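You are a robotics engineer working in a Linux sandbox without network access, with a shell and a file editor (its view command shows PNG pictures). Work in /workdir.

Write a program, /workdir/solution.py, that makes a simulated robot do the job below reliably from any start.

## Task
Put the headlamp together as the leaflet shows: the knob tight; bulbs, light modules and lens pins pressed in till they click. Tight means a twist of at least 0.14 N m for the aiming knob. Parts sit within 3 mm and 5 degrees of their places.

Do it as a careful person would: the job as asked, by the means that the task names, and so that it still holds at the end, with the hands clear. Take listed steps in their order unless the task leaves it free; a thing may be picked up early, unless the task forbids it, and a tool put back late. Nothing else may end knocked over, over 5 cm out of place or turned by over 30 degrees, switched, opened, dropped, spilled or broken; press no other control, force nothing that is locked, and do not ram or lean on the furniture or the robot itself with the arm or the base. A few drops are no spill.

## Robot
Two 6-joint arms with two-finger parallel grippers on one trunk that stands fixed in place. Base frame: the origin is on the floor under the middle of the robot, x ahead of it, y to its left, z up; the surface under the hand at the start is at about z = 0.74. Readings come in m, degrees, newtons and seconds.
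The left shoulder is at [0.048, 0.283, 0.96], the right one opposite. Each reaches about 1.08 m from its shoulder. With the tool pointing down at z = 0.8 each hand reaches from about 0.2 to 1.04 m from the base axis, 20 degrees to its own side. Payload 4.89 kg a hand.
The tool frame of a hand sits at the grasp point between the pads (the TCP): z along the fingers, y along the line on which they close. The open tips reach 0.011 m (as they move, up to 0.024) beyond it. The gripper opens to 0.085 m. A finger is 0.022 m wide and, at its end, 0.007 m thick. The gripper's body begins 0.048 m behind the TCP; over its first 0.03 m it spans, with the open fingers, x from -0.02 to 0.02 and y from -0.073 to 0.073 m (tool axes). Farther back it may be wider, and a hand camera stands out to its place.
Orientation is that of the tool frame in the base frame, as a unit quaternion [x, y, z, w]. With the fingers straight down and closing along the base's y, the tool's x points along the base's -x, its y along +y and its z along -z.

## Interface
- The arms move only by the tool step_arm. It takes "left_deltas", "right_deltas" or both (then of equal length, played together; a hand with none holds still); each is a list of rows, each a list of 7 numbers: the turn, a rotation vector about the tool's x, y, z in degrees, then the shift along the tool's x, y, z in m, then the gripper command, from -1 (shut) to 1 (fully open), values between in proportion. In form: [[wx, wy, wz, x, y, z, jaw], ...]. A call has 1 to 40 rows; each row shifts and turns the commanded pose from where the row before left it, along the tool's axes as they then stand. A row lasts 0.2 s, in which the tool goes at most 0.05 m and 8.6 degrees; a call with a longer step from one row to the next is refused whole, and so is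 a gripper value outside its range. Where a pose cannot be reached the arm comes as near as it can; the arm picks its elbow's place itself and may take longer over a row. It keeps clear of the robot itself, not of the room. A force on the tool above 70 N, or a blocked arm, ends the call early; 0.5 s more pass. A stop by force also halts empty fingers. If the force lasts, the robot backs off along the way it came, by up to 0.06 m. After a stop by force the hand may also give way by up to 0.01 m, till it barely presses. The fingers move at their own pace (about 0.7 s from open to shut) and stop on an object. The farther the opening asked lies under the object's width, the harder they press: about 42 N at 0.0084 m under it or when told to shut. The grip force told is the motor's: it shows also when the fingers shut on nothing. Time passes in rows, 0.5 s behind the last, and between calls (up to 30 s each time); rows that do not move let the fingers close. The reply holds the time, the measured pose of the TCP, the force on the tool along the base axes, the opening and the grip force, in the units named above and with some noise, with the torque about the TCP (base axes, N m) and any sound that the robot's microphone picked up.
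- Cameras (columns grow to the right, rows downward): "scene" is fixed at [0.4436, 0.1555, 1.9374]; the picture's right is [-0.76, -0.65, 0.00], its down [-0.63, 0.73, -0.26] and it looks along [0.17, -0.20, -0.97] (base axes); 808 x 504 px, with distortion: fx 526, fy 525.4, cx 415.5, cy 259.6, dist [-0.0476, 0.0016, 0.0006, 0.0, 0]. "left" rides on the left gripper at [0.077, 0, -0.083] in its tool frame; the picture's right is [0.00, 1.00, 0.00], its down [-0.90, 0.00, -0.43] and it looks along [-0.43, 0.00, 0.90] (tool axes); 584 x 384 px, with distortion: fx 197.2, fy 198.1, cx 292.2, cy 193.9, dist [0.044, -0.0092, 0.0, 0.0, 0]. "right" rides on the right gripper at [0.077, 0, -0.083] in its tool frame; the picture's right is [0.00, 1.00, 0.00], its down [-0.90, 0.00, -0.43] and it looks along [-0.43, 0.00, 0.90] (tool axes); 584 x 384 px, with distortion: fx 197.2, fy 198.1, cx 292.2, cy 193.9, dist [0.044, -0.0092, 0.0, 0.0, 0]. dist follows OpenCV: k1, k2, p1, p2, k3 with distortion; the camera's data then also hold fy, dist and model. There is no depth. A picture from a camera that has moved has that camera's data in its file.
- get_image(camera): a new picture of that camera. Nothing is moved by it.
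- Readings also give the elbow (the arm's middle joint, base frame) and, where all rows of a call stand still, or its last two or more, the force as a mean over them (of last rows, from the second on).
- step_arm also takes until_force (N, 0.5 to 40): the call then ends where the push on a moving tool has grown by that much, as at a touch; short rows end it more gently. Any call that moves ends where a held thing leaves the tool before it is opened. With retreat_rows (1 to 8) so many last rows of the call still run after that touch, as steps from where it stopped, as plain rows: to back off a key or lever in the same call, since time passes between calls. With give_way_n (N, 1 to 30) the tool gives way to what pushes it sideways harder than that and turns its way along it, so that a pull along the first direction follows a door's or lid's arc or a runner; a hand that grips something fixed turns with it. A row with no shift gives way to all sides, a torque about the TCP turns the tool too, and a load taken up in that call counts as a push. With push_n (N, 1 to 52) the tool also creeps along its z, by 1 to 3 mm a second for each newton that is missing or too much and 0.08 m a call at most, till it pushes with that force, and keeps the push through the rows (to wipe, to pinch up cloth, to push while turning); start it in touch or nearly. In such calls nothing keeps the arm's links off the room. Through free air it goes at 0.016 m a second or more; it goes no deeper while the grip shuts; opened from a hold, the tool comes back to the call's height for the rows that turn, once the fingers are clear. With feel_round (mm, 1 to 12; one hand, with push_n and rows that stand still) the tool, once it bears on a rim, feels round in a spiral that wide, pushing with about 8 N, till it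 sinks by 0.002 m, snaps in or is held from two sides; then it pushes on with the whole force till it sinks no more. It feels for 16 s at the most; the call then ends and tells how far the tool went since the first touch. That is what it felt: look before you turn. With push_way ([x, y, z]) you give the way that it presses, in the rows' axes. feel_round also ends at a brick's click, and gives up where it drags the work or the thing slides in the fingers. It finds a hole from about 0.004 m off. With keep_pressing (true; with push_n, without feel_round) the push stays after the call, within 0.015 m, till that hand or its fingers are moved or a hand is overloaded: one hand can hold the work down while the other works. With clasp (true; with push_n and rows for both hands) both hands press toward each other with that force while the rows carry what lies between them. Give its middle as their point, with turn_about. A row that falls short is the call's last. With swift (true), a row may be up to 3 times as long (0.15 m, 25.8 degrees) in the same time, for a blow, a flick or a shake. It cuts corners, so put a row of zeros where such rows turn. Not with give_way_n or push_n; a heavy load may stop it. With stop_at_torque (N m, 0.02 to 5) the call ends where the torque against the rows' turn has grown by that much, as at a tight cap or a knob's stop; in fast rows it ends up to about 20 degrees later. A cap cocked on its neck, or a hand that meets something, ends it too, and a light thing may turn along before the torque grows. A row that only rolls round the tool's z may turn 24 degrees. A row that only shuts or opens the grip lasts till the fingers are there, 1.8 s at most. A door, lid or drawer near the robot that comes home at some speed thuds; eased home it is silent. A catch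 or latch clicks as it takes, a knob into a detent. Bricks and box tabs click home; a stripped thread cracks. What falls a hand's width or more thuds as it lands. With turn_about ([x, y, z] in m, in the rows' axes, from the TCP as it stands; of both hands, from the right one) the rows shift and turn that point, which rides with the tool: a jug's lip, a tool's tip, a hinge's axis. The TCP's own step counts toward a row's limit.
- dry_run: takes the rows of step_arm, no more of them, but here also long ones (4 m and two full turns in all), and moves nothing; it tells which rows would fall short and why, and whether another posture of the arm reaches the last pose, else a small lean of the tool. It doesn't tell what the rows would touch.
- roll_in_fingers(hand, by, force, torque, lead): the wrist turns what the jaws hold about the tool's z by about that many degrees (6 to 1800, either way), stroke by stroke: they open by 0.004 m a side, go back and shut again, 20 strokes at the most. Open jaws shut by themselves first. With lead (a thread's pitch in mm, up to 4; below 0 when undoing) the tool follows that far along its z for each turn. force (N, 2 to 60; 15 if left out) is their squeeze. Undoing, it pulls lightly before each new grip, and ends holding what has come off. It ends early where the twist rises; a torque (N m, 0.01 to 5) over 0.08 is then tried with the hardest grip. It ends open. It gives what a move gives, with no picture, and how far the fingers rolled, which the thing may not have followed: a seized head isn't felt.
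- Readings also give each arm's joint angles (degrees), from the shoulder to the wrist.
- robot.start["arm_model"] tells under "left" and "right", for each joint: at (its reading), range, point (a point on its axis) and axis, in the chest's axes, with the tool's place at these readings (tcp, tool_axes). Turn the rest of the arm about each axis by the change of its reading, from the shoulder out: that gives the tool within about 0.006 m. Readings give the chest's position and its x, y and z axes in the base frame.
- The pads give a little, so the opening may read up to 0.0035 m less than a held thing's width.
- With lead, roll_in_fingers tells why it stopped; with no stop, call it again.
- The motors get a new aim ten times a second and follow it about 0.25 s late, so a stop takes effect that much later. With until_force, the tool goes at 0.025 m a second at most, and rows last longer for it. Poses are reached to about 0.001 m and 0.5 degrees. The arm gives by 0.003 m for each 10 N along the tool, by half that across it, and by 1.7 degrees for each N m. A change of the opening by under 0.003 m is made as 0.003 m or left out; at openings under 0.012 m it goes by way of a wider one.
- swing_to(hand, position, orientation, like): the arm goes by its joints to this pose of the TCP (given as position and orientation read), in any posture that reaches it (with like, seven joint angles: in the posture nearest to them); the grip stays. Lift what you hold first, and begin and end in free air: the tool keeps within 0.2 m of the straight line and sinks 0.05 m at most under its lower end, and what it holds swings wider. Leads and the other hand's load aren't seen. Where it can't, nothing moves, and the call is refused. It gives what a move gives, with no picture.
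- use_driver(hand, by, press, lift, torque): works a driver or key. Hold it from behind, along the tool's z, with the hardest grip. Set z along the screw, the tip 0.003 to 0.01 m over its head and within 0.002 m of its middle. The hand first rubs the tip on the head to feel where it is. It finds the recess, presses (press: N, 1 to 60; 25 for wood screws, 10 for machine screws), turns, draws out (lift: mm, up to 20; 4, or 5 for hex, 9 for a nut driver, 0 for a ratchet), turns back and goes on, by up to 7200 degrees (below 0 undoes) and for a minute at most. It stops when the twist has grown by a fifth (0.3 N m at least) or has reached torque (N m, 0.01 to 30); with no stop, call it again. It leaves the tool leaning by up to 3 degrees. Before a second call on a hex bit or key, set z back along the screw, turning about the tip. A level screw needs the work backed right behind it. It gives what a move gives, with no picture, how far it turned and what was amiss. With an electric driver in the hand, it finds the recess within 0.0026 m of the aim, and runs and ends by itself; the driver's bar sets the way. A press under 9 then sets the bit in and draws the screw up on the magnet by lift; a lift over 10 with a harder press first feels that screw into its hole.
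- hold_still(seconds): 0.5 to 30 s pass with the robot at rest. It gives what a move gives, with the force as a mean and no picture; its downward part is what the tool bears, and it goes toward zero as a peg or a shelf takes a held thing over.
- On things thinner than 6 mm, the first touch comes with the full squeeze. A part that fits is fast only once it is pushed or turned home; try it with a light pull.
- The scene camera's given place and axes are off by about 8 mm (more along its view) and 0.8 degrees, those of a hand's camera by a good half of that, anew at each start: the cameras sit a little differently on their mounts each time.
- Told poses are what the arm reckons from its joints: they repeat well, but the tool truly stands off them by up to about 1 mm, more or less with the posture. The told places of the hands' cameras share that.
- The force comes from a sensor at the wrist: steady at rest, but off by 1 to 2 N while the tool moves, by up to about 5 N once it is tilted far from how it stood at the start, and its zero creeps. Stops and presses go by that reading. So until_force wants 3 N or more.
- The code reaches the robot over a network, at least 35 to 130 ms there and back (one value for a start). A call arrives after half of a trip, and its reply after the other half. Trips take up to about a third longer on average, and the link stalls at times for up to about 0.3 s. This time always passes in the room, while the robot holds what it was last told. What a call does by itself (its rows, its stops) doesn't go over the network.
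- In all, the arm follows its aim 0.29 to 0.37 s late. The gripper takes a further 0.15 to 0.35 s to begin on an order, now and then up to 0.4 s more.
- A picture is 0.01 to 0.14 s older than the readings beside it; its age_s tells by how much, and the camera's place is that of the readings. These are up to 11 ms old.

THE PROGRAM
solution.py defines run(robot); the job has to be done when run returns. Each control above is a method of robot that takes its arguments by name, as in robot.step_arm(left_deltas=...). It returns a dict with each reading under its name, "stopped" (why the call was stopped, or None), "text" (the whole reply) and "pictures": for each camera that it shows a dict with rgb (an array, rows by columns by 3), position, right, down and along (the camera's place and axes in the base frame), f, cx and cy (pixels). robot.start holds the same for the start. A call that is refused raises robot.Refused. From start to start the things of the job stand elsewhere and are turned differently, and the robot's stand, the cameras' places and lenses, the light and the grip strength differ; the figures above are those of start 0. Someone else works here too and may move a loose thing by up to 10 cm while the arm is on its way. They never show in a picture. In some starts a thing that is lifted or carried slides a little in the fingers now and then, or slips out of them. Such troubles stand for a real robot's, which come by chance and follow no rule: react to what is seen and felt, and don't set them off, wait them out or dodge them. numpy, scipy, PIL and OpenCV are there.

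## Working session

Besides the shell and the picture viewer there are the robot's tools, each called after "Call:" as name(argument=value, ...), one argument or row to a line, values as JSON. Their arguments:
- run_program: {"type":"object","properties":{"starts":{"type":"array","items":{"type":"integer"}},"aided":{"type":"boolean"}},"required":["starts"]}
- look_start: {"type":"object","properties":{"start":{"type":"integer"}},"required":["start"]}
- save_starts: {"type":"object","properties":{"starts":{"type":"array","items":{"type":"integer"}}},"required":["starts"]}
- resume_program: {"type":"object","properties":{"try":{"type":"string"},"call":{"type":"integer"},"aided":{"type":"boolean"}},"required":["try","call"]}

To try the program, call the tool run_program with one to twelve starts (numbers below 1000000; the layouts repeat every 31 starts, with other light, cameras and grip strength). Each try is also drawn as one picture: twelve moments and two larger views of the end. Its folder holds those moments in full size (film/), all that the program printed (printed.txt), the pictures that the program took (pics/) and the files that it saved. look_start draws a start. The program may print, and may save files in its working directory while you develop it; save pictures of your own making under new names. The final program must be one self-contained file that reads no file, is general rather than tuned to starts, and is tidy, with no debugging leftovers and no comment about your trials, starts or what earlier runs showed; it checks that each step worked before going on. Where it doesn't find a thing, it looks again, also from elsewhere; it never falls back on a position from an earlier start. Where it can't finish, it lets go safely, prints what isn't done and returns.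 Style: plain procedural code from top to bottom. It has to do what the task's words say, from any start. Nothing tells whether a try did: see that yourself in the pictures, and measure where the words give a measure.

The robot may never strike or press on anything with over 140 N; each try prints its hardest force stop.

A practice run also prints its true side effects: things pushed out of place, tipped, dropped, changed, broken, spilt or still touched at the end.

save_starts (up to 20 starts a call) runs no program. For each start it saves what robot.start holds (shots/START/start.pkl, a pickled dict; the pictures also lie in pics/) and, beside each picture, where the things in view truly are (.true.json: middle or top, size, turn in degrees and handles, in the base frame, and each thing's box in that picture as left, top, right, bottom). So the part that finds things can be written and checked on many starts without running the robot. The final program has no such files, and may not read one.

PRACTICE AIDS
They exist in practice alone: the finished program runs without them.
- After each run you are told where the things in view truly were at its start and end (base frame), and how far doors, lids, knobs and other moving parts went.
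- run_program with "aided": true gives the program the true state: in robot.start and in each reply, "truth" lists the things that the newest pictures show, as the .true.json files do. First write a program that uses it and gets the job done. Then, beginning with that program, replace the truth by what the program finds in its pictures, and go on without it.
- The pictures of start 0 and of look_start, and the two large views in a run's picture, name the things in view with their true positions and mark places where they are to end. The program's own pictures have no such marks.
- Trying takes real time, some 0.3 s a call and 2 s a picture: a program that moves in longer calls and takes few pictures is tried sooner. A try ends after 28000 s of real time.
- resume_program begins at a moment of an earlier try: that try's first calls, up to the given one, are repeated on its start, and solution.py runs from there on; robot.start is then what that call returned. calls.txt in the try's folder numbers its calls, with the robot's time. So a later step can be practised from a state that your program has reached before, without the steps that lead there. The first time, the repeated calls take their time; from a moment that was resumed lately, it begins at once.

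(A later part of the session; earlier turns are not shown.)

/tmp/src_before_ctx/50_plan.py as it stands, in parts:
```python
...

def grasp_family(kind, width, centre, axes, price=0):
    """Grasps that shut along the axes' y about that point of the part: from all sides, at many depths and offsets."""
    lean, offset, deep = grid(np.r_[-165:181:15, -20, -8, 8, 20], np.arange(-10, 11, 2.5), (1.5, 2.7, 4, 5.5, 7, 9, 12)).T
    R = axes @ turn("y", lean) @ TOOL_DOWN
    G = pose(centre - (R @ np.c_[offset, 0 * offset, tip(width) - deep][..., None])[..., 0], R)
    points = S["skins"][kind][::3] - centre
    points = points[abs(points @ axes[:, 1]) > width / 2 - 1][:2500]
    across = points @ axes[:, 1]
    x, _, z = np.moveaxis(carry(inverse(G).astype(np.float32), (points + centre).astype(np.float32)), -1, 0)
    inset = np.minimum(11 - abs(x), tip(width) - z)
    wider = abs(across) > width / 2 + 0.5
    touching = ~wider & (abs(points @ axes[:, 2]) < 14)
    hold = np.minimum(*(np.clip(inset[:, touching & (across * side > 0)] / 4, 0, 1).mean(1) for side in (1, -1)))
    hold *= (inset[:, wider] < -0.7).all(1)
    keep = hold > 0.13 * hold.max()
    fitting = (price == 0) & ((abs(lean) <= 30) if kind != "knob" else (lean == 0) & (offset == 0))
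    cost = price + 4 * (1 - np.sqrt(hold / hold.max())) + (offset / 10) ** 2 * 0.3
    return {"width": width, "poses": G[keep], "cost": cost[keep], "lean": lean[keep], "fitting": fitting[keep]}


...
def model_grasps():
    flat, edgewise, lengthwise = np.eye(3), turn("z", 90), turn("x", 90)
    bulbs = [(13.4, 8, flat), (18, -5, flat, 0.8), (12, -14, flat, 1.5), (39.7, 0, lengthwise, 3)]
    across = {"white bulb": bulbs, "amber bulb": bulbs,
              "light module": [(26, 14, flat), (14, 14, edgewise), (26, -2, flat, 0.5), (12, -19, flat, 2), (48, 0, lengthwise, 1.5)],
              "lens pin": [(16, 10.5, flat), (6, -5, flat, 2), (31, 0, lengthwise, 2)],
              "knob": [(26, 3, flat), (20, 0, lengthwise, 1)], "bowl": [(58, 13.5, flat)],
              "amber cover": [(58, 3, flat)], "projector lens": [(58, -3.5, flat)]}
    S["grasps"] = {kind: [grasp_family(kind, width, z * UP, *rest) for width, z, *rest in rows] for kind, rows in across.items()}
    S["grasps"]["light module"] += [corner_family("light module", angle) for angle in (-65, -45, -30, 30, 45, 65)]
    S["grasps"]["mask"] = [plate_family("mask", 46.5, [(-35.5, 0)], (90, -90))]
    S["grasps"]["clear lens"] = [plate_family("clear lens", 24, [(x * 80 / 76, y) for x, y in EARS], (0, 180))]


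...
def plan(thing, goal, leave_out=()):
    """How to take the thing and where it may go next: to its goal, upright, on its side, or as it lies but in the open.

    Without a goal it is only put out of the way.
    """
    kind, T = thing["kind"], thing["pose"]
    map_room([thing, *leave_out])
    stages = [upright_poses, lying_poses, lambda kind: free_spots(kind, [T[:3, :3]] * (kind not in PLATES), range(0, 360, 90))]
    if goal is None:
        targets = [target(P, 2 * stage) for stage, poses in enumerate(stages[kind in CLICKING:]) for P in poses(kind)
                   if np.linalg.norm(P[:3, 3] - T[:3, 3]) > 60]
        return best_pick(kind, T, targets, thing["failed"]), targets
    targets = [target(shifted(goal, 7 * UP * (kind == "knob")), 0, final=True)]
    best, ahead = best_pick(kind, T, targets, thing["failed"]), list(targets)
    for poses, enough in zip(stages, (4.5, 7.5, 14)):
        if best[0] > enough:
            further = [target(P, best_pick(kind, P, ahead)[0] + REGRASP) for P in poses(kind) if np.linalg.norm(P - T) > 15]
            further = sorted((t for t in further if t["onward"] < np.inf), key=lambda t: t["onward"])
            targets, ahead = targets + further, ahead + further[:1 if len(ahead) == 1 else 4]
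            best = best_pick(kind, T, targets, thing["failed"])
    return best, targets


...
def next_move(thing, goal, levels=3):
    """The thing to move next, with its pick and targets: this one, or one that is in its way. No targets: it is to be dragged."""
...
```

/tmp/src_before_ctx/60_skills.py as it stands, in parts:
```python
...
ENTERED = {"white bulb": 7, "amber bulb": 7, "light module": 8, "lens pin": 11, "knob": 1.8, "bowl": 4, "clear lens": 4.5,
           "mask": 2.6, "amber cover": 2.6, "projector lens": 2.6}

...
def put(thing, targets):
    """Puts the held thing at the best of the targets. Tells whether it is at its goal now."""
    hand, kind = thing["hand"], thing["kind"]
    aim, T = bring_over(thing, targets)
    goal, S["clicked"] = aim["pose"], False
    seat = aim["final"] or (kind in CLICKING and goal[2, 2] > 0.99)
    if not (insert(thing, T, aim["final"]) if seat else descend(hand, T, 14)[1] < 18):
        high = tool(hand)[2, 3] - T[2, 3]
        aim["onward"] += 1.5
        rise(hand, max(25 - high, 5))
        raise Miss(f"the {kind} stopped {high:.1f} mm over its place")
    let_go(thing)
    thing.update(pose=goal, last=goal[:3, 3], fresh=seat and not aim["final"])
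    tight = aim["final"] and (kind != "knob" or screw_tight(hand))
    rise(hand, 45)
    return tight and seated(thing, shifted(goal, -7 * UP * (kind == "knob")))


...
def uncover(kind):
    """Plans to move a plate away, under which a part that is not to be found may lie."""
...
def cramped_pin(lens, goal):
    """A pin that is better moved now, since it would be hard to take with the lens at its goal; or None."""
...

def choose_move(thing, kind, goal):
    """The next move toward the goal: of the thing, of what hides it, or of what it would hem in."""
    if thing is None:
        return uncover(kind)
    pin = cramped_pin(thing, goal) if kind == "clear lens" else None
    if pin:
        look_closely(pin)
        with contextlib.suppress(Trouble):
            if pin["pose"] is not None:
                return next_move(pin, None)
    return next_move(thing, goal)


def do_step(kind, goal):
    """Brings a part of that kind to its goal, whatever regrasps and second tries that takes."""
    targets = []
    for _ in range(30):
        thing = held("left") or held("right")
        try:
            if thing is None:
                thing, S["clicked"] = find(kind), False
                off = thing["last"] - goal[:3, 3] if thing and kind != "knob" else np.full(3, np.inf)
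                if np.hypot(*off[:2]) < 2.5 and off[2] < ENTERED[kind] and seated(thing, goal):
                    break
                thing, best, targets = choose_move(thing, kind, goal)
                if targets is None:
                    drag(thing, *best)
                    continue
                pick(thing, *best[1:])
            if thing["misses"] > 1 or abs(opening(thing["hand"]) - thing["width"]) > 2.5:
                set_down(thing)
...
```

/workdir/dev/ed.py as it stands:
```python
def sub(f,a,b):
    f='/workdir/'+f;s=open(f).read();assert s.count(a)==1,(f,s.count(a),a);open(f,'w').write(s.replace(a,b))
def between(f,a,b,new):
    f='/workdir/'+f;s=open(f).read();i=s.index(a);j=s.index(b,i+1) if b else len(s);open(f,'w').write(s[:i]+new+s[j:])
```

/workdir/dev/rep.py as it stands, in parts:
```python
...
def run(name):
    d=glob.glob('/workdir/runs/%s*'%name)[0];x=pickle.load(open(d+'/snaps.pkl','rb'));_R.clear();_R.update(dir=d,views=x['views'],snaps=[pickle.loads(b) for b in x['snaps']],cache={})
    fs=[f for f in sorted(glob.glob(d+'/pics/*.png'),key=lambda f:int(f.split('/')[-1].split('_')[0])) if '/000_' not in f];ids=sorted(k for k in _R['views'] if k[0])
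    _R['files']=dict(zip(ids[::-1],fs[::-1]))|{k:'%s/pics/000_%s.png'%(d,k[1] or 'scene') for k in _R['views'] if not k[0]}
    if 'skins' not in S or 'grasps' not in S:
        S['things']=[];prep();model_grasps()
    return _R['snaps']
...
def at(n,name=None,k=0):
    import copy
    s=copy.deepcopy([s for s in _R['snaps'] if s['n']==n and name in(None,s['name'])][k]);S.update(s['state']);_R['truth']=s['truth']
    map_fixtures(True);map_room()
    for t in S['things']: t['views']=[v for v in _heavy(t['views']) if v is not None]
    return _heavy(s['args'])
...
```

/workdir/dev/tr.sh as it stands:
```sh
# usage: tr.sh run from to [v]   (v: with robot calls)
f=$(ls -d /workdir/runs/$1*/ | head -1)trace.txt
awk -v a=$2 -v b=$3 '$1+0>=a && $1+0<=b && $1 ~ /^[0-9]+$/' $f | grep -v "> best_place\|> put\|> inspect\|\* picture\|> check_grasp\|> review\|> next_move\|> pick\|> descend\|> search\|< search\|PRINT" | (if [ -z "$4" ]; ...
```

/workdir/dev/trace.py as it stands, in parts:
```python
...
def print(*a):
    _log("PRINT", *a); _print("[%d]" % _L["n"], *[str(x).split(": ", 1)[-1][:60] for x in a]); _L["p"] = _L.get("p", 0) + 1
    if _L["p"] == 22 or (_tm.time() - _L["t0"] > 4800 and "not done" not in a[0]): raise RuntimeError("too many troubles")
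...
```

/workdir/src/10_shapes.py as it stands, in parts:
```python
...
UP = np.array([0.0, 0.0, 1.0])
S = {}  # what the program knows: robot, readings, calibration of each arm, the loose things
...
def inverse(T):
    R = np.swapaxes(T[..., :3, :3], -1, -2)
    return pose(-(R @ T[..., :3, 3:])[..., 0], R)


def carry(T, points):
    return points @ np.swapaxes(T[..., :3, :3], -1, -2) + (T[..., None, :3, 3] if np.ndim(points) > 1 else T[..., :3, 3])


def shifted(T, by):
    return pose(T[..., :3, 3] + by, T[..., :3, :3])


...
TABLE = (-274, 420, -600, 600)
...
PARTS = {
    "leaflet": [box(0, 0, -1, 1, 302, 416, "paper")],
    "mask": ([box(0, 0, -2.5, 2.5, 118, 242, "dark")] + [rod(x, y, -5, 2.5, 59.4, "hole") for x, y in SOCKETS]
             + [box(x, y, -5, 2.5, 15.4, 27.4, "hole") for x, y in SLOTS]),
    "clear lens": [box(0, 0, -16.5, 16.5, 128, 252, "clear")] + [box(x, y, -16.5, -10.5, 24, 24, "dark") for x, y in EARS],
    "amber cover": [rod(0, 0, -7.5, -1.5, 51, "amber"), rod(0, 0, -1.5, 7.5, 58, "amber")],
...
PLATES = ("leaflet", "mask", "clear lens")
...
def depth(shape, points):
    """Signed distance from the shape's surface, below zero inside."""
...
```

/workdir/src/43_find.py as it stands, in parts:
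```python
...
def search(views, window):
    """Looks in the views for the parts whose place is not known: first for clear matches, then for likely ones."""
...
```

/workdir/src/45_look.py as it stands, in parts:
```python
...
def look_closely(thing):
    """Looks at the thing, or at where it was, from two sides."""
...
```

```bash
cd /workdir && python3 - <<'E'
import glob,re,numpy as np
for f in sorted(glob.glob('runs/0[12]*/trace.txt')):
    L=open(f).read().split('\n');out=[]
    for i,l in enumerate(L):
        if '< pick' in l: kind=l.split('< pick ')[1].split('#')[0]
        if '> check_grasp' in l: a=np.array(re.search(r'g\[([^\]]*)\]',l).group(1).split(),float)
        if '< check_grasp' in l:
            b=np.array(re.search(r'g\[([^\]]*)\]',l).group(1).split(),float)
            m=re.search(r'err \[([^\]]*)\]',l);e=np.array(m.group(1).split(),float) if m else np.zeros(3)
            dz=b[2]-a[2]+e[2]
            if abs(dz)>1.8 and abs(e).max()<20: out.append('%s@%s dz%.1f'%(kind[:5],l.split()[0],dz))
        m=re.search(r'< descend True (\S+)',l)
        if m and kind in('white bulb','amber bulb','light module','lens pin','knob') if 'kind' in dir() else False: pass
    print(f[5:16],out)
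E
grep -h "< next_move amber cover" runs/0{18,19,20,21}_*/trace.txt | sed -E 's/.*next_move amber cover //; s/tool.*//' | sort | uniq -c; W=200 bash dev/tr.sh 021_start19 545 560 v | head -20
```

```text
016_start5/ []
017_start1/ []
017_start5/ ['white@105 dz-4.1', 'white@184 dz4.4', 'white@188 dz-3.9', 'white@212 dz3.5', 'white@223 dz5.2', 'white@244 dz2.1', 'amber@278 dz-7.0', 'amber@298 dz-13.1', 'amber@302 dz-2.7', 'amber@314 dz10.4', 'amber@326 dz-1.8']
017_start7/ ['white@154 dz-10.5', 'white@158 dz2.6', 'white@162 dz7.5', 'white@173 dz3.9']
018_start13 []
018_start14 []
018_start5/ []
018_start6/ []
018_start8/ ['knob@51 dz3.7']
019_start10 []
019_start14 []
019_start18 []
019_start19 []
019_start22 []
019_start24 []
019_start3/ []
019_start30 []
019_start5/ []
019_start9/ []
020_start14 []
020_start22 []
020_start3/ ['proje@520 dz3.2']
020_start5/ []
020_start6/ []
020_start9/ ['proje@558 dz2.7', 'proje@565 dz4.1']
021_start10 ['bowl@430 dz-1.9']
021_start11 []
021_start16 []
021_start18 []
021_start19 ['clear@702 dz5.5']
021_start22 ['proje@736 dz-3.3']
      3 cost 0.2 right g[ 0.   0.  13.5] lean -0.0 w58 
      7 cost 1.1 right g[ 2.5  0.  15.5] lean -0.0 w58 
      3 cost 1.4 left g[-5.   0.  19.8] lean -0.0 w58 
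      1 cost 1.4 left g[-5.  0. 20.] lean -0.0 w58 
      2 cost 1.4 right g[-5.   0.  19.8] lean -0.0 w58 
      1 cost 1.5 right g[-5.   0.  19.8] lean -0.0 w58 
      1 cost 2.1 right g[-5.  0. 20.] lean -0.0 w58 
      1 cost 4.5 right g[-4.8  0.  16.1] lean -20.0 w58 
545 . r 1 -> [-14.9 347.9 88.2] lean 0.5 w73.2 F [ 1. 0.1 -0.9] 
546 . r 1 -> [-15.2 347.5 87.4] lean 0.4 w73.2 F [ 0.7 0.4 -0.4] 
547 . r {'n': 15, 'until_force': 4.5} -> [-15. 347.9 45.3] lean 0.1 w73.2 F [ 0.6 0.8 -0.8] 
547 < descend False -0.2
548 . r 1 -> [-15.2 347.9 45.4] lean 0.1 w56.8 F [ 0.2 0.7 -0.5] 
549 . r {'n': 4, 'until_force': 25} -> [-15.4 347.7 57.7] lean 0.1 w56.8 F [ 0.2 -0.2 -0.7] 
549 < pick projector lens#11 [-20. 347.9 31.1] t0 y9 s0.89 <err [ -0.1 -0.2 -13.2] tilt 0>
549 < best_place [17. 74. 71.] t0 y0 final True tool [13.2 70.8 85.5] t180 y-140
550 . r 3 -> [-15.4 347.7 77.4] lean 0.1 w56.8 F [ 0.5 0.8 -1.4] 
551 . r 20 -> [ 4.9 158.8 102. ] lean 0.3 w32.9 F [ 0.7 0.2 -0.5] the held thing left the tool; 
551 ! put the projector lens slipped out of the fingers
552 . r 1 -> [ 5. 158.7 114.5] lean 0.3 w0.0 F [ 0.3 -0.5 -0.6] 
553 . r 4 -> [ 4.6 212. 154.8] lean 0.0 w84.7 F [ 0.3 0.3 -0.8] 
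555 . r 11 -> [ 44.1 142.3 156.4] lean 35.1 w84.7 F [ 0.5 0. -0.1] 
556 < review projector lens#11 [ -2.3 217.8 31. ] t0 y2 s0.77 <err [ 0. 0.6 -0.3] tilt 0>
557 . r 7 -> [-50.6 245.4 110. ] lean 0.2 w84.7 F [ 1.3 0.1 -0.4] 
559 . r 7 -> [ -2.3 218.3 129.8] lean 34.8 w84.7 F [ 0.3 0.1 -0.8] 
560 < review projector lens#11 [ -2.3 217.4 31. ] t0 y5 s0.80 <err [-0. 0.2 -0.3] tilt 0>
560 < next_move projector lens cost 1.7 right g[-5. -0. 14.5] lean -0.0 w58 tool [ -6.9 219.5 45.5] t180 y155; targets [0]
```

```bash
cd /workdir && cat > /tmp/e.py <<'E'
exec(open('dev/ed.py').read())
sub('src/50_plan.py','''

def grasp_family(''','''
HOVER = {"knob": 7, "projector lens": 3}  # how far over its goal a part is brought: onto its thread, or so that the tips clear a rim


def grasp_family(''')
sub('src/50_plan.py','''shifted(goal, 7 * UP * (kind == "knob"))''','''shifted(goal, HOVER.get(kind, 0) * UP)''')
sub('src/60_skills.py','''shifted(goal, -7 * UP * (kind == "knob"))''','''shifted(goal, -HOVER.get(kind, 0) * UP)''')
sub('src/60_skills.py','''"projector lens": 2.6}''','''"projector lens": 1.2}''')
sub('src/60_skills.py','''off[2] < ENTERED[kind] and''','''off[2] < ENTERED[kind] + HOVER.get(kind, 0) and''')
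between('src/60_skills.py','def choose_move','def do_step','''def perched():
    """A small thing near the table's edge that touches a loose plate, and may fall when that plate stirs; or None."""
    loose = [thing for thing in S["things"] if thing["pose"] is not None and not thing["done"]]
    for thing in loose:
        if thing["kind"] not in PLATES and thing["last"][0] < TABLE[0] + 50 and thing["moves"] + thing["failures"] < 2:
            hull = carry(thing["pose"], S["hulls"][thing["kind"]])
            if any(p["kind"] in PLATES and depth(PARTS[p["kind"]], carry(inverse(p["pose"]), hull)).min() < 4 for p in loose):
                return thing
    return None


def choose_move(thing, kind, goal):
    """The next move toward the goal: of the thing, of what hides it, of what is about to fall, or of what it would hem in."""
    if thing is None:
        return uncover(kind)
    first = perched() or (cramped_pin(thing, goal) if kind == "clear lens" else None)
    if first and first is not thing:
        look_closely(first)
        with contextlib.suppress(Trouble):
            if first["pose"] is not None:
                return next_move(first, None)
        first["failures"] += 1
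    return next_move(thing, goal)


''')
E
python3 /tmp/e.py && sed -n 1,8p src/50_plan.py && cat > /tmp/a.py <<'E'
exec(open('dev/rep.py').read())
sn=run('021_start22')
at(34,'do_step');t=perched();print(t and (t['kind'],t['last']))
r=next_move(t,None);print(r[0]['kind'],r[1][0],r[1][1],r[1][3][:3,3],r[1][2].round(2))
for name,n in (('021_start22',708),('021_start19',560)):
    sn=run(name);a=at(n,'next_move');t=time.time();r=next_move(*a);print(name,r[1][0],r[1][1],r[1][3][:3,3],r[1][5],time.time()-t)
E
python3 /tmp/a.py
```

```text
# ---------------------------------------------------------------- planning

REGRASP = 2.5  # what putting a part down and taking it again costs, beside the costs of tight or awkward poses

HOVER = {"knob": 7, "projector lens": 3}  # how far over its goal a part is brought: onto its thread, or so that the tips clear a rim


def grasp_family(kind, width, centre, axes, price=0):
('amber cover', array([-255.46,   32.98,   17.62]))
amber cover 0.2717432689406748 left [ 0.    0.   13.48] [[  -0.91    0.04    0.42 -261.07]
 [   0.01    1.     -0.08   34.12]
 [  -0.42   -0.07   -0.91   29.82]
 [   0.      0.      0.      1.  ]]
021_start22 0.9625020908926294 left [-0.   -0.   13.28] True 0.14318418502807617
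021_start19 0.9234625664102051 right [-0.   -0.   13.28] True 0.11274051666259766
```

```bash
cd /workdir && cat > /tmp/e.py <<'E'
exec(open('dev/ed.py').read())
sub('src/50_plan.py','''tight or awkward poses

HOVER''','''tight or awkward poses
HOVER''')
sub('src/50_plan.py','''"projector lens": [(58, -3.5, flat)]}''','''"projector lens": [(58, -6.8, flat), (58, -3.5, flat, 1)]}''')
E
python3 /tmp/e.py && cat > /tmp/a.py <<'E'
exec(open('dev/rep.py').read())
for name in ('021_start22','021_start19','020_start9','020_start3','021_start16','021_start10','021_start18'):
    sn=run(name)
    for s in sn:
        if s['name']=='next_move' and s['state']['things'][s['args'][0][1]]['kind']=='projector lens' and s['args'][1] is not None:
            a=at(s['n'],'next_move');t=time.time();r=next_move(*a);print(name,s['n'],r[0]['kind'],round(r[1][0],1),r[1][1],r[1][3][:3,3],r[1][5],round(time.time()-t,1))
E
python3 /tmp/a.py; cat dev/build.sh
```

```text
021_start22 708 projector lens 0.8 left [-5.   -0.   11.18] True 0.1
021_start22 724 projector lens 6.1 left [-2.5  -0.   14.48] False 0.3
021_start22 744 projector lens 0.8 left [-5.   -0.   11.18] True 0.1
021_start19 541 projector lens 0.8 right [-5.   -0.   11.18] True 0.1
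021_start19 560 projector lens 0.8 right [-5.   -0.   11.18] True 0.1
020_start9 523 projector lens 0.8 right [-5.   -0.   11.18] True 0.1
020_start9 544 projector lens 0.8 right [-5.   -0.   11.18] True 0.0
020_start9 575 projector lens 0.8 right [-5.   -0.   11.18] True 0.1
020_start3 506 projector lens 1.1 left [-5.   -0.   11.18] True 0.1
020_start3 527 projector lens 0.8 left [-5.   -0.   11.18] True 0.1
021_start16 635 projector lens 0.8 left [-5.   -0.   11.18] True 0.0
021_start10 511 projector lens 0.8 left [-5.   -0.   11.18] True 0.1
021_start18 590 projector lens 0.8 left [-5.   -0.   11.18] True 0.1
# usage: build.sh [steps [run call]]  -> traced solution.py ; build.sh final -> clean one
cd /workdir
if [ "$1" = final ]; then cat src/[0-9]*.py > solution.py; exit; fi
(cat src/[0-9]*.py dev/trace.py; echo "_STEPS = ${1:-0}"; python3 - "$2" "$3" <<'P'
import sys,pickle,base64,glob
if sys.argv[1]:
    d=glob.glob('/workdir/runs/%s*'%sys.argv[1])[0]
    s=[b for b in pickle.load(open(d+'/snaps.pkl','rb'))['snaps'] if pickle.loads(b)['n']==int(sys.argv[2])]
    print('_RESUME = %r'%base64.b64encode(s[-1]).decode())
else: print('_RESUME = None')
P
) > solution.py
python3 -c "import solution" && echo built
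```

```bash
cd /workdir && bash dev/build.sh
```

```text
built
```

Call:
run_program(
  starts=[53,42,35,43,56,33],
  aided=true,
)

```text
start 53: the program ran to its end; ended at 1906 s after 905 calls; force stops 0; side effects: none; picture: runs/022_start53/film.png
truly, at the start (base frame, m): reflector bowl middle [0.973, 0.365, 0.758], turned -155.0 degrees; reflector bowl middle [0.961, 0.456, 0.758], turned -21.0 degrees; reflector bowl middle [0.796, 0.505, 0.758], turned 65.0 degrees; projector lens middle [0.702, 0.23, 0.766], turned -6.0 degrees; amber cover middle [0.601, 0.103, 0.758], turned 105.0 degrees; headlamp mask middle [0.682, 0.108, 0.757], turned -89.0 degrees; polished headlamp lens middle [0.85, -0.32, 0.769], turned -87.0 degrees; white bulb middle [0.609, 0.29, 0.748], turned 157.0 degrees; white bulb middle [0.844, 0.234, 0.748], turned 35.0 degrees; amber bulb middle [0.958, 0.242, 0.748], turned 110.0 degrees; running light module middle [0.727, -0.06, 0.747], turned 158.0 degrees; running light module middle [0.924, -0.125, 0.747], turned -38.0 degrees; running light module middle [0.612, -0.274, 0.747], turned 2.0 degrees; running light module middle [0.611, -0.201, 0.747], turned 4.0 degrees; lens pin middle [0.801, -0.135, 0.748], turned 56.0 degrees; lens pin middle [0.717, -0.356, 0.748], turned -19.0 degrees
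truly, at the end (base frame, m): reflector bowl middle [0.872, 0.069, 0.786], turned 9.0 degrees; projector lens middle [0.872, 0.144, 0.811], turned -74.0 degrees; amber cover middle [0.872, -0.005, 0.805], turned 61.0 degrees; headlamp mask middle [0.855, 0.07, 0.808], turned -90.0 degrees; polished headlamp lens middle [0.855, 0.07, 0.816], turned -90.0 degrees; white bulb middle [0.872, 0.07, 0.776], turned 149.0 degrees; running light module middle [0.819, 0.147, 0.79], turned 90.0 degrees; running light module middle [0.819, 0.096, 0.79], turned 90.0 degrees; running light module middle [0.819, -0.008, 0.79], turned 89.0 degrees; running light module middle [0.819, 0.044, 0.79], turned 90.0 degrees; lens pin middle [0.931, 0.0, 0.803], turned 57.0 degrees; lens pin middle [0.779, 0.14, 0.803], turned 76.0 degrees; lens pin middle [0.931, 0.14, 0.803], turned -148.0 degrees; lens pin middle [0.779, 0.0, 0.803], turned -80.0 degrees; aiming knob middle [0.855, -0.076, 0.8], turned -26.0 degrees; yellow coating block middle [0.67, -0.775, 0.758], turned -78.0 degrees
[905] the headlamp is put together
calls 905 real 2282

start 42: the program did not end by itself; ended at 1103 s after 517 calls; force stops 0; side effects: none; picture: runs/022_start42/film.png
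truly, at the start (base frame, m): reflector bowl middle [0.656, 0.467, 0.76], turned -177.0 degrees; reflector bowl middle [0.873, 0.028, 0.758], turned -1.0 degrees; reflector bowl middle [0.759, 0.465, 0.758], turned -100.0 degrees; projector lens middle [0.563, 0.115, 0.772], turned 90.0 degrees; amber cover middle [0.642, 0.223, 0.766], turned 94.0 degrees; headlamp mask middle [0.58, 0.02, 0.757], turned -90.0 degrees; polished headlamp lens middle [0.754, -0.29, 0.77], turned -90.0 degrees; white bulb middle [0.857, 0.426, 0.748], turned -152.0 degrees; white bulb middle [0.843, 0.359, 0.748], turned 99.0 degrees; amber bulb middle [0.878, 0.229, 0.748], turned 150.0 degrees; running light module middle [0.849, -0.084, 0.747], turned 98.0 degrees; running light module middle [0.512, -0.186, 0.747], turned 174.0 degrees; running light module middle [0.543, -0.481, 0.747], turned -51.0 degrees; running light module middle [0.677, -0.448, 0.747], turned 91.0 degrees; lens pin middle [0.509, -0.316, 0.748], turned -94.0 degrees; lens pin middle [0.506, -0.235, 0.748], turned 2.0 degrees
truly, at the end (base frame, m): reflector bowl middle [0.656, 0.467, 0.76], turned -177.0 degrees; reflector bowl middle [0.772, 0.094, 0.786], turned 65.0 degrees; reflector bowl middle [0.759, 0.465, 0.758], turned -100.0 degrees; projector lens middle [0.563, 0.115, 0.772], turned 90.0 degrees; amber cover middle [0.642, 0.223, 0.766], turned 94.0 degrees; headlamp mask middle [0.58, 0.02, 0.757], turned -90.0 degrees; polished headlamp lens middle [0.754, -0.29, 0.77], turned -90.0 degrees; white bulb middle [0.772, 0.02, 0.776], turned 102.0 degrees; white bulb middle [0.772, 0.094, 0.776], turned -141.0 degrees; amber bulb middle [0.772, -0.054, 0.776], turned -101.0 degrees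; running light module middle [0.719, -0.058, 0.79], turned 90.0 degrees; running light module middle [0.719, 0.046, 0.79], turned 90.0 degrees; running light module middle [0.719, 0.098, 0.79], turned 90.0 degrees; running light module middle [0.719, -0.006, 0.79], turned 90.0 degrees; lens pin middle [0.509, -0.316, 0.748], turned -94.0 degrees; lens pin middle [0.506, -0.235, 0.748], turned 2.0 degrees
[231] the light module is not where it was

start 35: the program ran to its end; ended at 2229 s after 996 calls; force stops 0; side effects: none; picture: runs/022_start35/film.png
truly, at the start (base frame, m): reflector bowl middle [0.488, 0.552, 0.758], turned -94.0 degrees; reflector bowl middle [0.729, 0.395, 0.758], turned -57.0 degrees; reflector bowl middle [0.647, 0.565, 0.758], turned 132.0 degrees; projector lens middle [0.432, 0.263, 0.76], turned -149.0 degrees; amber cover middle [0.385, 0.138, 0.77], turned 53.0 degrees; headlamp mask middle [0.434, 0.16, 0.757], turned -89.0 degrees; polished headlamp lens middle [0.687, -0.251, 0.765], turned -9.0 degrees; white bulb middle [0.665, 0.252, 0.757], turned 164.0 degrees; white bulb middle [0.366, 0.414, 0.748], turned -103.0 degrees; amber bulb middle [0.599, 0.256, 0.757], turned 163.0 degrees; running light module middle [0.648, -0.092, 0.747], turned -109.0 degrees; running light module middle [0.709, -0.017, 0.747], turned 61.0 degrees; running light module middle [0.575, -0.045, 0.754], turned 3.0 degrees; running light module middle [0.52, -0.305, 0.747], turned 64.0 degrees; lens pin middle [0.511, -0.043, 0.748], turned -92.0 degrees; lens pin middle [0.428, -0.004, 0.748], turned 127.0 degrees
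truly, at the end (base frame, m): reflector bowl middle [0.622, 0.12, 0.786], turned -69.0 degrees; projector lens middle [0.623, 0.194, 0.811], turned 132.0 degrees; amber cover middle [0.622, 0.045, 0.805], turned 136.0 degrees; headlamp mask middle [0.605, 0.12, 0.808], turned -90.0 degrees; polished headlamp lens middle [0.605, 0.12, 0.816], turned -90.0 degrees; white bulb middle [0.622, 0.12, 0.776], turned -121.0 degrees; running light module middle [0.569, 0.146, 0.79], turned -90.0 degrees; running light module middle [0.569, 0.094, 0.79], turned -90.0 degrees; running light module middle [0.569, 0.042, 0.79], turned -90.0 degrees; running light module middle [0.569, 0.198, 0.79], turned -90.0 degrees; lens pin middle [0.681, 0.19, 0.803], turned 55.0 degrees; lens pin middle [0.529, 0.19, 0.803], turned -148.0 degrees; lens pin middle [0.681, 0.05, 0.803], turned 116.0 degrees; lens pin middle [0.529, 0.05, 0.803], turned -36.0 degrees; aiming knob middle [0.605, -0.026, 0.8], turned 126.0 degrees; yellow coating block middle [0.42, -0.725, 0.758], turned -78.0 degrees
[996] the headlamp is put together
calls 996 real 2566

start 43: the program ran to its end; ended at 1885 s after 910 calls; force stops 0; side effects: none; picture: runs/022_start43/film.png
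truly, at the start (base frame, m): reflector bowl middle [0.848, 0.257, 0.758], turned 104.0 degrees; reflector bowl middle [0.785, 0.36, 0.77], turned -90.0 degrees; reflector bowl middle [0.863, 0.427, 0.758], turned -2.0 degrees; projector lens middle [0.603, 0.196, 0.761], turned -171.0 degrees; amber cover middle [0.51, 0.328, 0.748], turned 106.0 degrees; headlamp mask middle [0.587, 0.099, 0.758], turned -91.0 degrees; polished headlamp lens middle [0.784, -0.31, 0.765], turned 97.0 degrees; white bulb middle [0.946, 0.323, 0.749], turned -164.0 degrees; white bulb middle [0.634, 0.481, 0.748], turned 113.0 degrees; amber bulb middle [0.799, 0.529, 0.748], turned -21.0 degrees; running light module middle [0.551, -0.068, 0.747], turned -32.0 degrees; running light module middle [0.675, -0.065, 0.752], turned -173.0 degrees; running light module middle [0.641, -0.233, 0.747], turned -5.0 degrees; running light module middle [0.606, -0.431, 0.747], turned -74.0 degrees; lens pin middle [0.598, -0.149, 0.759], turned 96.0 degrees; lens pin middle [0.498, -0.047, 0.748], turned -91.0 degrees
truly, at the end (base frame, m): reflector bowl middle [0.773, 0.07, 0.786], turned -24.0 degrees; projector lens middle [0.772, 0.144, 0.811], turned -23.0 degrees; amber cover middle [0.772, -0.004, 0.805], turned 48.0 degrees; headlamp mask middle [0.756, 0.069, 0.808], turned -90.0 degrees; polished headlamp lens middle [0.755, 0.069, 0.816], turned 90.0 degrees; white bulb middle [0.772, 0.07, 0.776], turned 63.0 degrees; running light module middle [0.719, 0.096, 0.79], turned 90.0 degrees; running light module middle [0.719, -0.008, 0.79], turned 90.0 degrees; running light module middle [0.719, 0.044, 0.79], turned 90.0 degrees; running light module middle [0.719, 0.148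, 0.79], turned 90.0 degrees; lens pin middle [0.598, -0.149, 0.759], turned 96.0 degrees; lens pin middle [0.679, 0.14, 0.803], turned 88.0 degrees; lens pin middle [0.831, 0.14, 0.803], turned 144.0 degrees; lens pin middle [0.831, 0.0, 0.803], turned 11.0 degrees; aiming knob middle [0.755, -0.076, 0.8], turned 101.0 degrees; yellow coating block middle [0.57, -0.775, 0.758], turned -78.0 degrees
[108] the white bulb is not where it was
[837] the lens pin is not where it was
[843] the lens pin is not where it was
[849] the lens pin is not where it was
[855] the lens pin is not where it was
[861] the lens pin is not where it was
[867] the lens pin is not where it was
[873] the lens pin is not where it was
[879] the lens pin is not where it was
[885] the lens pin is not where it was
[891] the lens pin is not where it was
[897] the lens pin is not where it was
[903] the lens pin is not where it was
[909] the lens pin is not where it was
[909] the lens pin has failed too often
[910] lens pin
calls 910 real 2324

start 56: the program ran to its end; ended at 2099 s after 975 calls; force stops 0; side effects: none; picture: runs/022_start56/film.png
truly, at the start (base frame, m): reflector bowl middle [0.73, 0.463, 0.758], turned -2.0 degrees; reflector bowl middle [0.907, 0.167, 0.758], turned 87.0 degrees; reflector bowl middle [0.932, 0.255, 0.758], turned -171.0 degrees; projector lens middle [0.71, 0.093, 0.763], turned 143.0 degrees; amber cover middle [0.549, 0.135, 0.757], turned 118.0 degrees; headlamp mask middle [0.63, 0.02, 0.756], turned -90.0 degrees; polished headlamp lens middle [0.805, -0.305, 0.77], turned -90.0 degrees; white bulb middle [0.883, 0.369, 0.748], turned -136.0 degrees; white bulb middle [0.579, 0.358, 0.748], turned -143.0 degrees;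 amber bulb middle [0.572, 0.248, 0.748], turned 123.0 degrees; running light module middle [0.666, -0.45, 0.747], turned 12.0 degrees; running light module middle [0.695, -0.313, 0.747], turned -14.0 degrees; running light module middle [0.583, -0.458, 0.747], turned -61.0 degrees; running light module middle [0.694, -0.243, 0.747], turned -6.0 degrees; lens pin middle [0.662, -0.16, 0.748], turned -22.0 degrees; lens pin middle [0.719, -0.128, 0.748], turned -32.0 degrees
truly, at the end (base frame, m): reflector bowl middle [0.822, 0.02, 0.786], turned -147.0 degrees; projector lens middle [0.821, 0.093, 0.811], turned 30.0 degrees; amber cover middle [0.822, -0.054, 0.805], turned -66.0 degrees; headlamp mask middle [0.805, 0.02, 0.808], turned -90.0 degrees; polished headlamp lens middle [0.805, 0.02, 0.816], turned -90.0 degrees; white bulb middle [0.822, 0.02, 0.776], turned 11.0 degrees; running light module middle [0.769, 0.046, 0.79], turned 90.0 degrees; running light module middle [0.769, 0.098, 0.79], turned 91.0 degrees; running light module middle [0.769, -0.006, 0.79], turned 90.0 degrees; running light module middle [0.769, -0.058, 0.79], turned 90.0 degrees; lens pin middle [0.729, 0.09, 0.803], turned 12.0 degrees; lens pin middle [0.729, -0.05, 0.803], turned -14.0 degrees; lens pin middle [0.881, -0.05, 0.803], turned -14.0 degrees; lens pin middle [0.881, 0.09, 0.803], turned 57.0 degrees; aiming knob middle [0.805, -0.126, 0.8], turned 149.0 degrees; yellow coating block middle [0.62, -0.825, 0.758], turned -78.0 degrees
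[667] the projector lens stopped -2.7 mm over its place
[975] the headlamp is put together
calls 975 real 2514

start 33: the program ran to its end; ended at 2195 s after 924 calls; force stops 0; side effects: none; picture: runs/022_start33/film.png
truly, at the start (base frame, m): reflector bowl middle [0.644, 0.421, 0.758], turned -158.0 degrees; reflector bowl middle [0.519, 0.397, 0.758], turned -22.0 degrees; reflector bowl middle [0.745, 0.133, 0.758], turned 138.0 degrees; projector lens middle [0.491, 0.259, 0.771], turned -84.0 degrees; amber cover middle [0.422, 0.107, 0.758], turned -106.0 degrees; headlamp mask middle [0.48, -0.03, 0.756], turned -90.0 degrees; polished headlamp lens middle [0.751, -0.372, 0.766], turned 1.0 degrees; white bulb middle [0.739, 0.229, 0.748], turned 6.0 degrees; white bulb middle [0.565, 0.131, 0.748], turned 118.0 degrees; amber bulb middle [0.79, 0.261, 0.748], turned -136.0 degrees; running light module middle [0.437, -0.486, 0.747], turned -13.0 degrees; running light module middle [0.575, -0.242, 0.747], turned 26.0 degrees; running light module middle [0.497, -0.342, 0.77], turned -90.0 degrees; running light module middle [0.615, -0.554, 0.747], turned 37.0 degrees; lens pin middle [0.458, -0.187, 0.748], turned 92.0 degrees; lens pin middle [0.414, -0.2, 0.748], turned 24.0 degrees
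truly, at the end (base frame, m): reflector bowl middle [0.672, -0.03, 0.786], turned -3.0 degrees; projector lens middle [0.671, 0.044, 0.811], turned 86.0 degrees; amber cover middle [0.672, -0.104, 0.805], turned -121.0 degrees; headlamp mask middle [0.655, -0.03, 0.808], turned -90.0 degrees; polished headlamp lens middle [0.655, -0.03, 0.816], turned 90.0 degrees; white bulb middle [0.672, -0.03, 0.776], turned -99.0 degrees; running light module middle [0.619, -0.004, 0.79], turned -90.0 degrees; running light module middle [0.619, -0.056, 0.79], turned -90.0 degrees; running light module middle [0.619, 0.047, 0.79], turned -89.0 degrees; running light module middle [0.619, -0.108, 0.79], turned -90.0 degrees; lens pin middle [0.731, 0.04, 0.803], turned 96.0 degrees; lens pin middle [0.414, -0.2, 0.748], turned 24.0 degrees; lens pin middle [0.579, 0.04, 0.803], turned -107.0 degrees; lens pin middle [0.731, -0.1, 0.803], turned 86.0 degrees; aiming knob middle [0.655, -0.176, 0.8], turned -42.0 degrees; yellow coating block middle [0.47, -0.875, 0.758], turned -78.0 degrees
[720] the fingers met something 19 mm over the lens pin
[734] the fingers met something 26 mm over the lens pin
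[843] the left arm did not get to its pose (None)
[851] the left arm did not get to its pose (None)
[859] the left arm did not get to its pose (None)
[867] the left arm did not get to its pose (None)
[875] the left arm did not get to its pose (None)
[883] the left arm did not get to its pose (None)
[891] the left arm did not get to its pose (None)
[899] the left arm did not get to its pose (None)
[907] the left arm did not get to its pose (None)
[915] the left arm did not get to its pose (None)
[923] the left arm did not get to its pose (None)
[923] the lens pin has failed too often
[924] lens pin
calls 924 real 2501
```

```bash
cd /workdir; tail -8 runs/022_start42/trace.txt | cut -c1-200; ls runs/022_start42; cat runs/022_start42/printed.txt | tail -5; tail -3 runs/022_start42/calls.txt | cut -c1-200; free -m; dmesg 2>/dev/null | tail -3; cat /sys/fs/cgroup/memory.events 2>/dev/null; cat /sys/fs/cgroup/memory.peak /sys/fs/cgroup/memory.max 2>/dev/null
```

```text
 513 1097.7 1276 > do_step bowl [17.  0. 46.]
 514 1100.9 1279  . l 12 -> [ 43.8 484.9  99.3] lean 0.2 w85.3 F [ 0.2 -1.3  0.9] 
 515 1100.9 1279  * picture left
 516 1103.2 1281  . l 7 -> [  3.9 444.6 116.2] lean 34.9 w85.3 F [ 0.3 -0.4 -0.2] 
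 517 1103.2 1282  * picture left
 517 1103.2 1282  > review bowl#9 [  3.8 444.7  17.9] t0 y-1 s0.55 <err [ 0.  -0.4 -0.1] tilt 0>
 517 1103.2 1285  < review bowl#9 [  4.6 444.9  17.5] t0 y-1 s0.62 <err [ 0.8 -0.2 -0.5] tilt 0>
 517 1103.2 1285  > next_move bowl#9 [  4.6 444.9  17.5] t0 y-1 s0.62 <err [ 0.8 -0.2 -0.5] tilt 0>
calls.txt
film
film.png
pics
printed.txt
snaps.pkl
solution.py
trace.txt
[231] the light module is not where it was
515 1101.0 s get_image
516 1103.2 s step_arm
517 1103.2 s get_image
               total        used        free      shared  buff/cache   available
Mem:            3984         277        3797          13          67        3707
Swap:              0           0           0
```

```bash
cd /workdir && W=200 bash dev/tr.sh 022_start43 825 845 v; echo; W=230 bash dev/tr.sh 022_start33 708 745 ; W=230 bash dev/tr.sh 022_start33 833 853 v
```

```text
825 . r {'n': 8, 'push_n': 16} -> [-80.2 70.2 92.6] lean 0.5 w16.0 F [-3.4 -3.8 14.6] heard: snap
826 . r 1 -> [-80.1 70.1 92.5] lean 0.4 w23.1 F [-0.1 -1.4 0.9] 
827 . r 6 -> [-80.4 69.9 129.8] lean 0.4 w23.1 F [-0.2 -1.4 0.4] 
827 < put True lens pin#17 [-76. 70. 63.] t0 y0 s0.76 <err [ 0.1 -0.1 0. ] tilt 1>
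827 < do_step None
827 > do_step lens pin [-76. -70. 63.]
828 . r 10 -> [-199.1 -217.4 103.7] lean 0.3 w85.3 F [ 0.6 -1.3 0.8] 
830 . r 7 -> [-142.8 -217.4 121.2] lean 35.5 w85.3 F [-0.4 -2. 1.5] 
831 < review lens pin#18 [-156.4 -219.3 31.5] t180 y180 s0.38 <err [ 0.2 -0.2 12.5] tilt 8>
832 . r 7 -> [-210.6 -204.8 111.4] lean 0.3 w85.3 F [ 0. -1.6 1. ] 
834 . r 7 -> [-156.7 -219.1 129.5] lean 34.9 w85.3 F [-0.9 -1.3 1.4] 
835 < review lens pin#18 [-156.1 -219. 31.5] t180 y-0 s0.46 <err [ 0.6 0.1 12.5] tilt 8>
835 < next_move lens pin cost 12.7 right g[ 19.8 -0. -17.7] lean 135.0 w6 tool [-162.8 -237.6 49.2] t135 y70; targets [0. 3.3 3.3 3.3 3.3 7.9 8.2 8.2 8.2 8.2 8.2 8.2 8.2 8.2 8.2 8.2 8.3 8.3 8.6 8.6 8.
836 . r 15 -> [-162.9 -237. 91.1] lean 44.9 w21.2 F [-0.8 -2.7 2.5] 
837 ! pick the lens pin is not where it was
838 . r 8 -> [-141. -164.5 112.2] lean 0.2 w85.3 F [ 0.1 -2. 0.9] 
840 . r 7 -> [-156.2 -219.7 129.8] lean 34.7 w85.3 F [-0.5 -1.8 2. ] 
841 < review lens pin#18 [-154.9 -218.6 31.5] t180 y-1 s0.38 <err [ 1.7 0.5 12.5] tilt 8>
841 < next_move lens pin cost 12.7 right g[ 19.8 -0. -17.7] lean 135.0 w6 tool [-140.7 -232.2 49.2] t135 y136; targets [0. 3.3 3.3 3.3 3.3 7.9 8.2 8.2 8.2 8.2 8.2 8.2 8.2 8.2 8.2 8.2 8.3 8.3 8.6 8.6 8
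842 . r 10 -> [-140.4 -231.6 91.3] lean 44.9 w20.8 F [-1.4 -2.6 2.5] 
843 ! pick the lens pin is not where it was
844 . r 8 -> [-194.8 -179.2 112.2] lean 0.2 w85.3 F [ 0.5 -1.6 0.3] 

708 < put True lens pin#15 [76. 70. 63.] t0 y0 s0.70 <err [ 0.8 -0.6 -0. ] tilt 1>
708 < do_step None
708 > do_step lens pin [ 76. -70. 63.]
713 < review lens pin#16 [-240.8 -169.5 8. ] t90 y-157 s0.77 <err [ 0.9 0.1 -0. ] tilt 90>
713 < next_move lens pin cost 6.9 left g[19.9 0. 22. ] lean 60.0 w16 tool [-261. -178.2 27.9] t150 y23; targets [0. 3.2 3.2 3.3 3.3]
720 < descend False 18.9
720 ! pick the fingers met something 19 mm over the lens pin
726 < review lens pin#16 [-240.7 -169.9 8. ] t90 y-156 s0.77 <err [ 1. -0.3 -0. ] tilt 90>
726 < next_move lens pin cost 6.9 left g[-19.9 0. 22. ] lean -60.0 w16 tool [-260.8 -178.7 27.9] t150 y24; targets [0. 3.2 3.2 3.3 3.3]
734 < descend False 26.1
734 ! pick the fingers met something 26 mm over the lens pin
741 < review lens pin#17 [-254.4 -338.7 8. ] t90 y-60 s0.78 <err [-142.8 82.8 -0. ] tilt 90>
741 < next_move lens pin cost 10.8 right g[18.9 -0. -7.5] lean 90.0 w6 tool [-258.2 -332.2 26.9] t180 y-60; targets [0. 3.2 3.2 3.3 3.3 8.1 8.2 8.2 8.2 8.2 8.3 8.3 8.4 8.4 8.5 8.5 8.5 8.5 8.5 8.6 8.6 8.7 8.7 8.7 8.7 8.9 9.1]
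833 . r {'n': 8, 'push_n': 16} -> [-80.2 70.1 97.8] lean 0.4 w16.0 F [-1.9 -4. 17.3] 
834 . r {'n': 8, 'push_n': 28} -> [-80.1 70.3 92.3] lean 0.5 w16.0 F [-2.1 -3.1 27.7] heard: snap
835 . r 1 -> [-80.1 70.3 92.3] lean 0.4 w23.1 F [-0.2 0.9 -0.3] 
836 . r 6 -> [-81.9 69.9 122.8] lean 0.1 w23.1 F [ 0. 0.9 -1. ] 
836 < put True lens pin#18 [-76. 70. 63.] t0 y0 s0.76 <err [ 0.8 -0.5 -0. ] tilt 1>
836 < do_step None
836 > do_step lens pin [-76. -70. 63.]
837 . r 10 -> [-296.2 -170. 88. ] lean 0.2 w85.3 F [ 0.3 1. -0.4] 
839 . r 7 -> [-240.8 -169.6 106.1] lean 35.0 w85.3 F [-1. -0.3 -2.5] 
840 < review lens pin#16 [-241.2 -169.4 8. ] t90 y-156 s0.75 <err [ 0.5 0.2 -0. ] tilt 90>
840 < next_move lens pin cost 7.0 left g[-19.8 0. 23.2] lean -45.0 w16 tool [-262.5 -178.6 27.8] t135 y24; targets [0. 3.3 3.3 3.3 3.3]
841 . r 27 -> [-273.3 -678.2 314.8] lean 0.2 w85.3 F [-0.5 0.9 -0.6] 
842 . l 26 -> [-264.1 -106.2 91.2] lean 41.4 w30.9 F [-2.2 -1. -3. ] left hand out of reach, approached as far as the arm can: row 24 (row 24: the arm would meet the other arm; short by 0.034 m and 7.0 degrees)
843 . l 8 -> [-264.1 -106.2 91.2] lean 41.4 w30.9 F [-1.9 -1. -2.9] left hand out of reach, approached as far as the arm can: row 1 (row 1: the arm would meet the other arm; short by 0.004 m and 1.0 degrees)
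843 ! pick the left arm did not get to its pose (None)
844 . l 24 -> [-272.1 739.5 313.2] lean 0.2 w30.9 F [-0.5 -1.3 0. ] 
845 . r 15 -> [-192.1 -197.9 86.5] lean 0.3 w85.3 F [-0.3 0.8 -0.3] 
847 . r 7 -> [-241.2 -170.4 106.9] lean 34.8 w85.3 F [-0.4 0.9 -0.1] 
848 < review lens pin#16 [-240.7 -169.7 8. ] t90 y-156 s0.77 <err [ 1. -0.1 -0. ] tilt 90>
848 < next_move lens pin cost 7.0 left g[-18. 0. 25.] lean -45.0 w16 tool [-263.5 -179.8 26. ] t135 y24; targets [0. 3.3 3.3 3.3 3.3]
849 . r 16 -> [-276.2 -676.8 316.2] lean 0.1 w85.3 F [-0.4 0.9 -0.3] 
850 . l 26 -> [-263.1 -104.4 88.3] lean 41.3 w30.9 F [-2.3 -0.7 -3. ] left hand out of reach, approached as far as the arm can: row 24 (row 24: the arm would meet the other arm; short by 0.037 m and 7.0 degrees)
851 . l 8 -> [-263.1 -104.1 88.3] lean 41.4 w30.9 F [-2.3 -1. -2.5] left hand out of reach, approached as far as the arm can: row 1 (row 1: the arm would meet the other arm; short by 0.004 m and 1.0 degrees)
851 ! pick the left arm did not get to its pose (None)
852 . l 24 -> [-274.3 738.2 313.8] lean 0.4 w30.9 F [-1. -1.3 0.1] 
853 . r 15 -> [-191.1 -197.8 88.1] lean 0.2 w85.3 F [-0.1 0.9 -0.3] 
```

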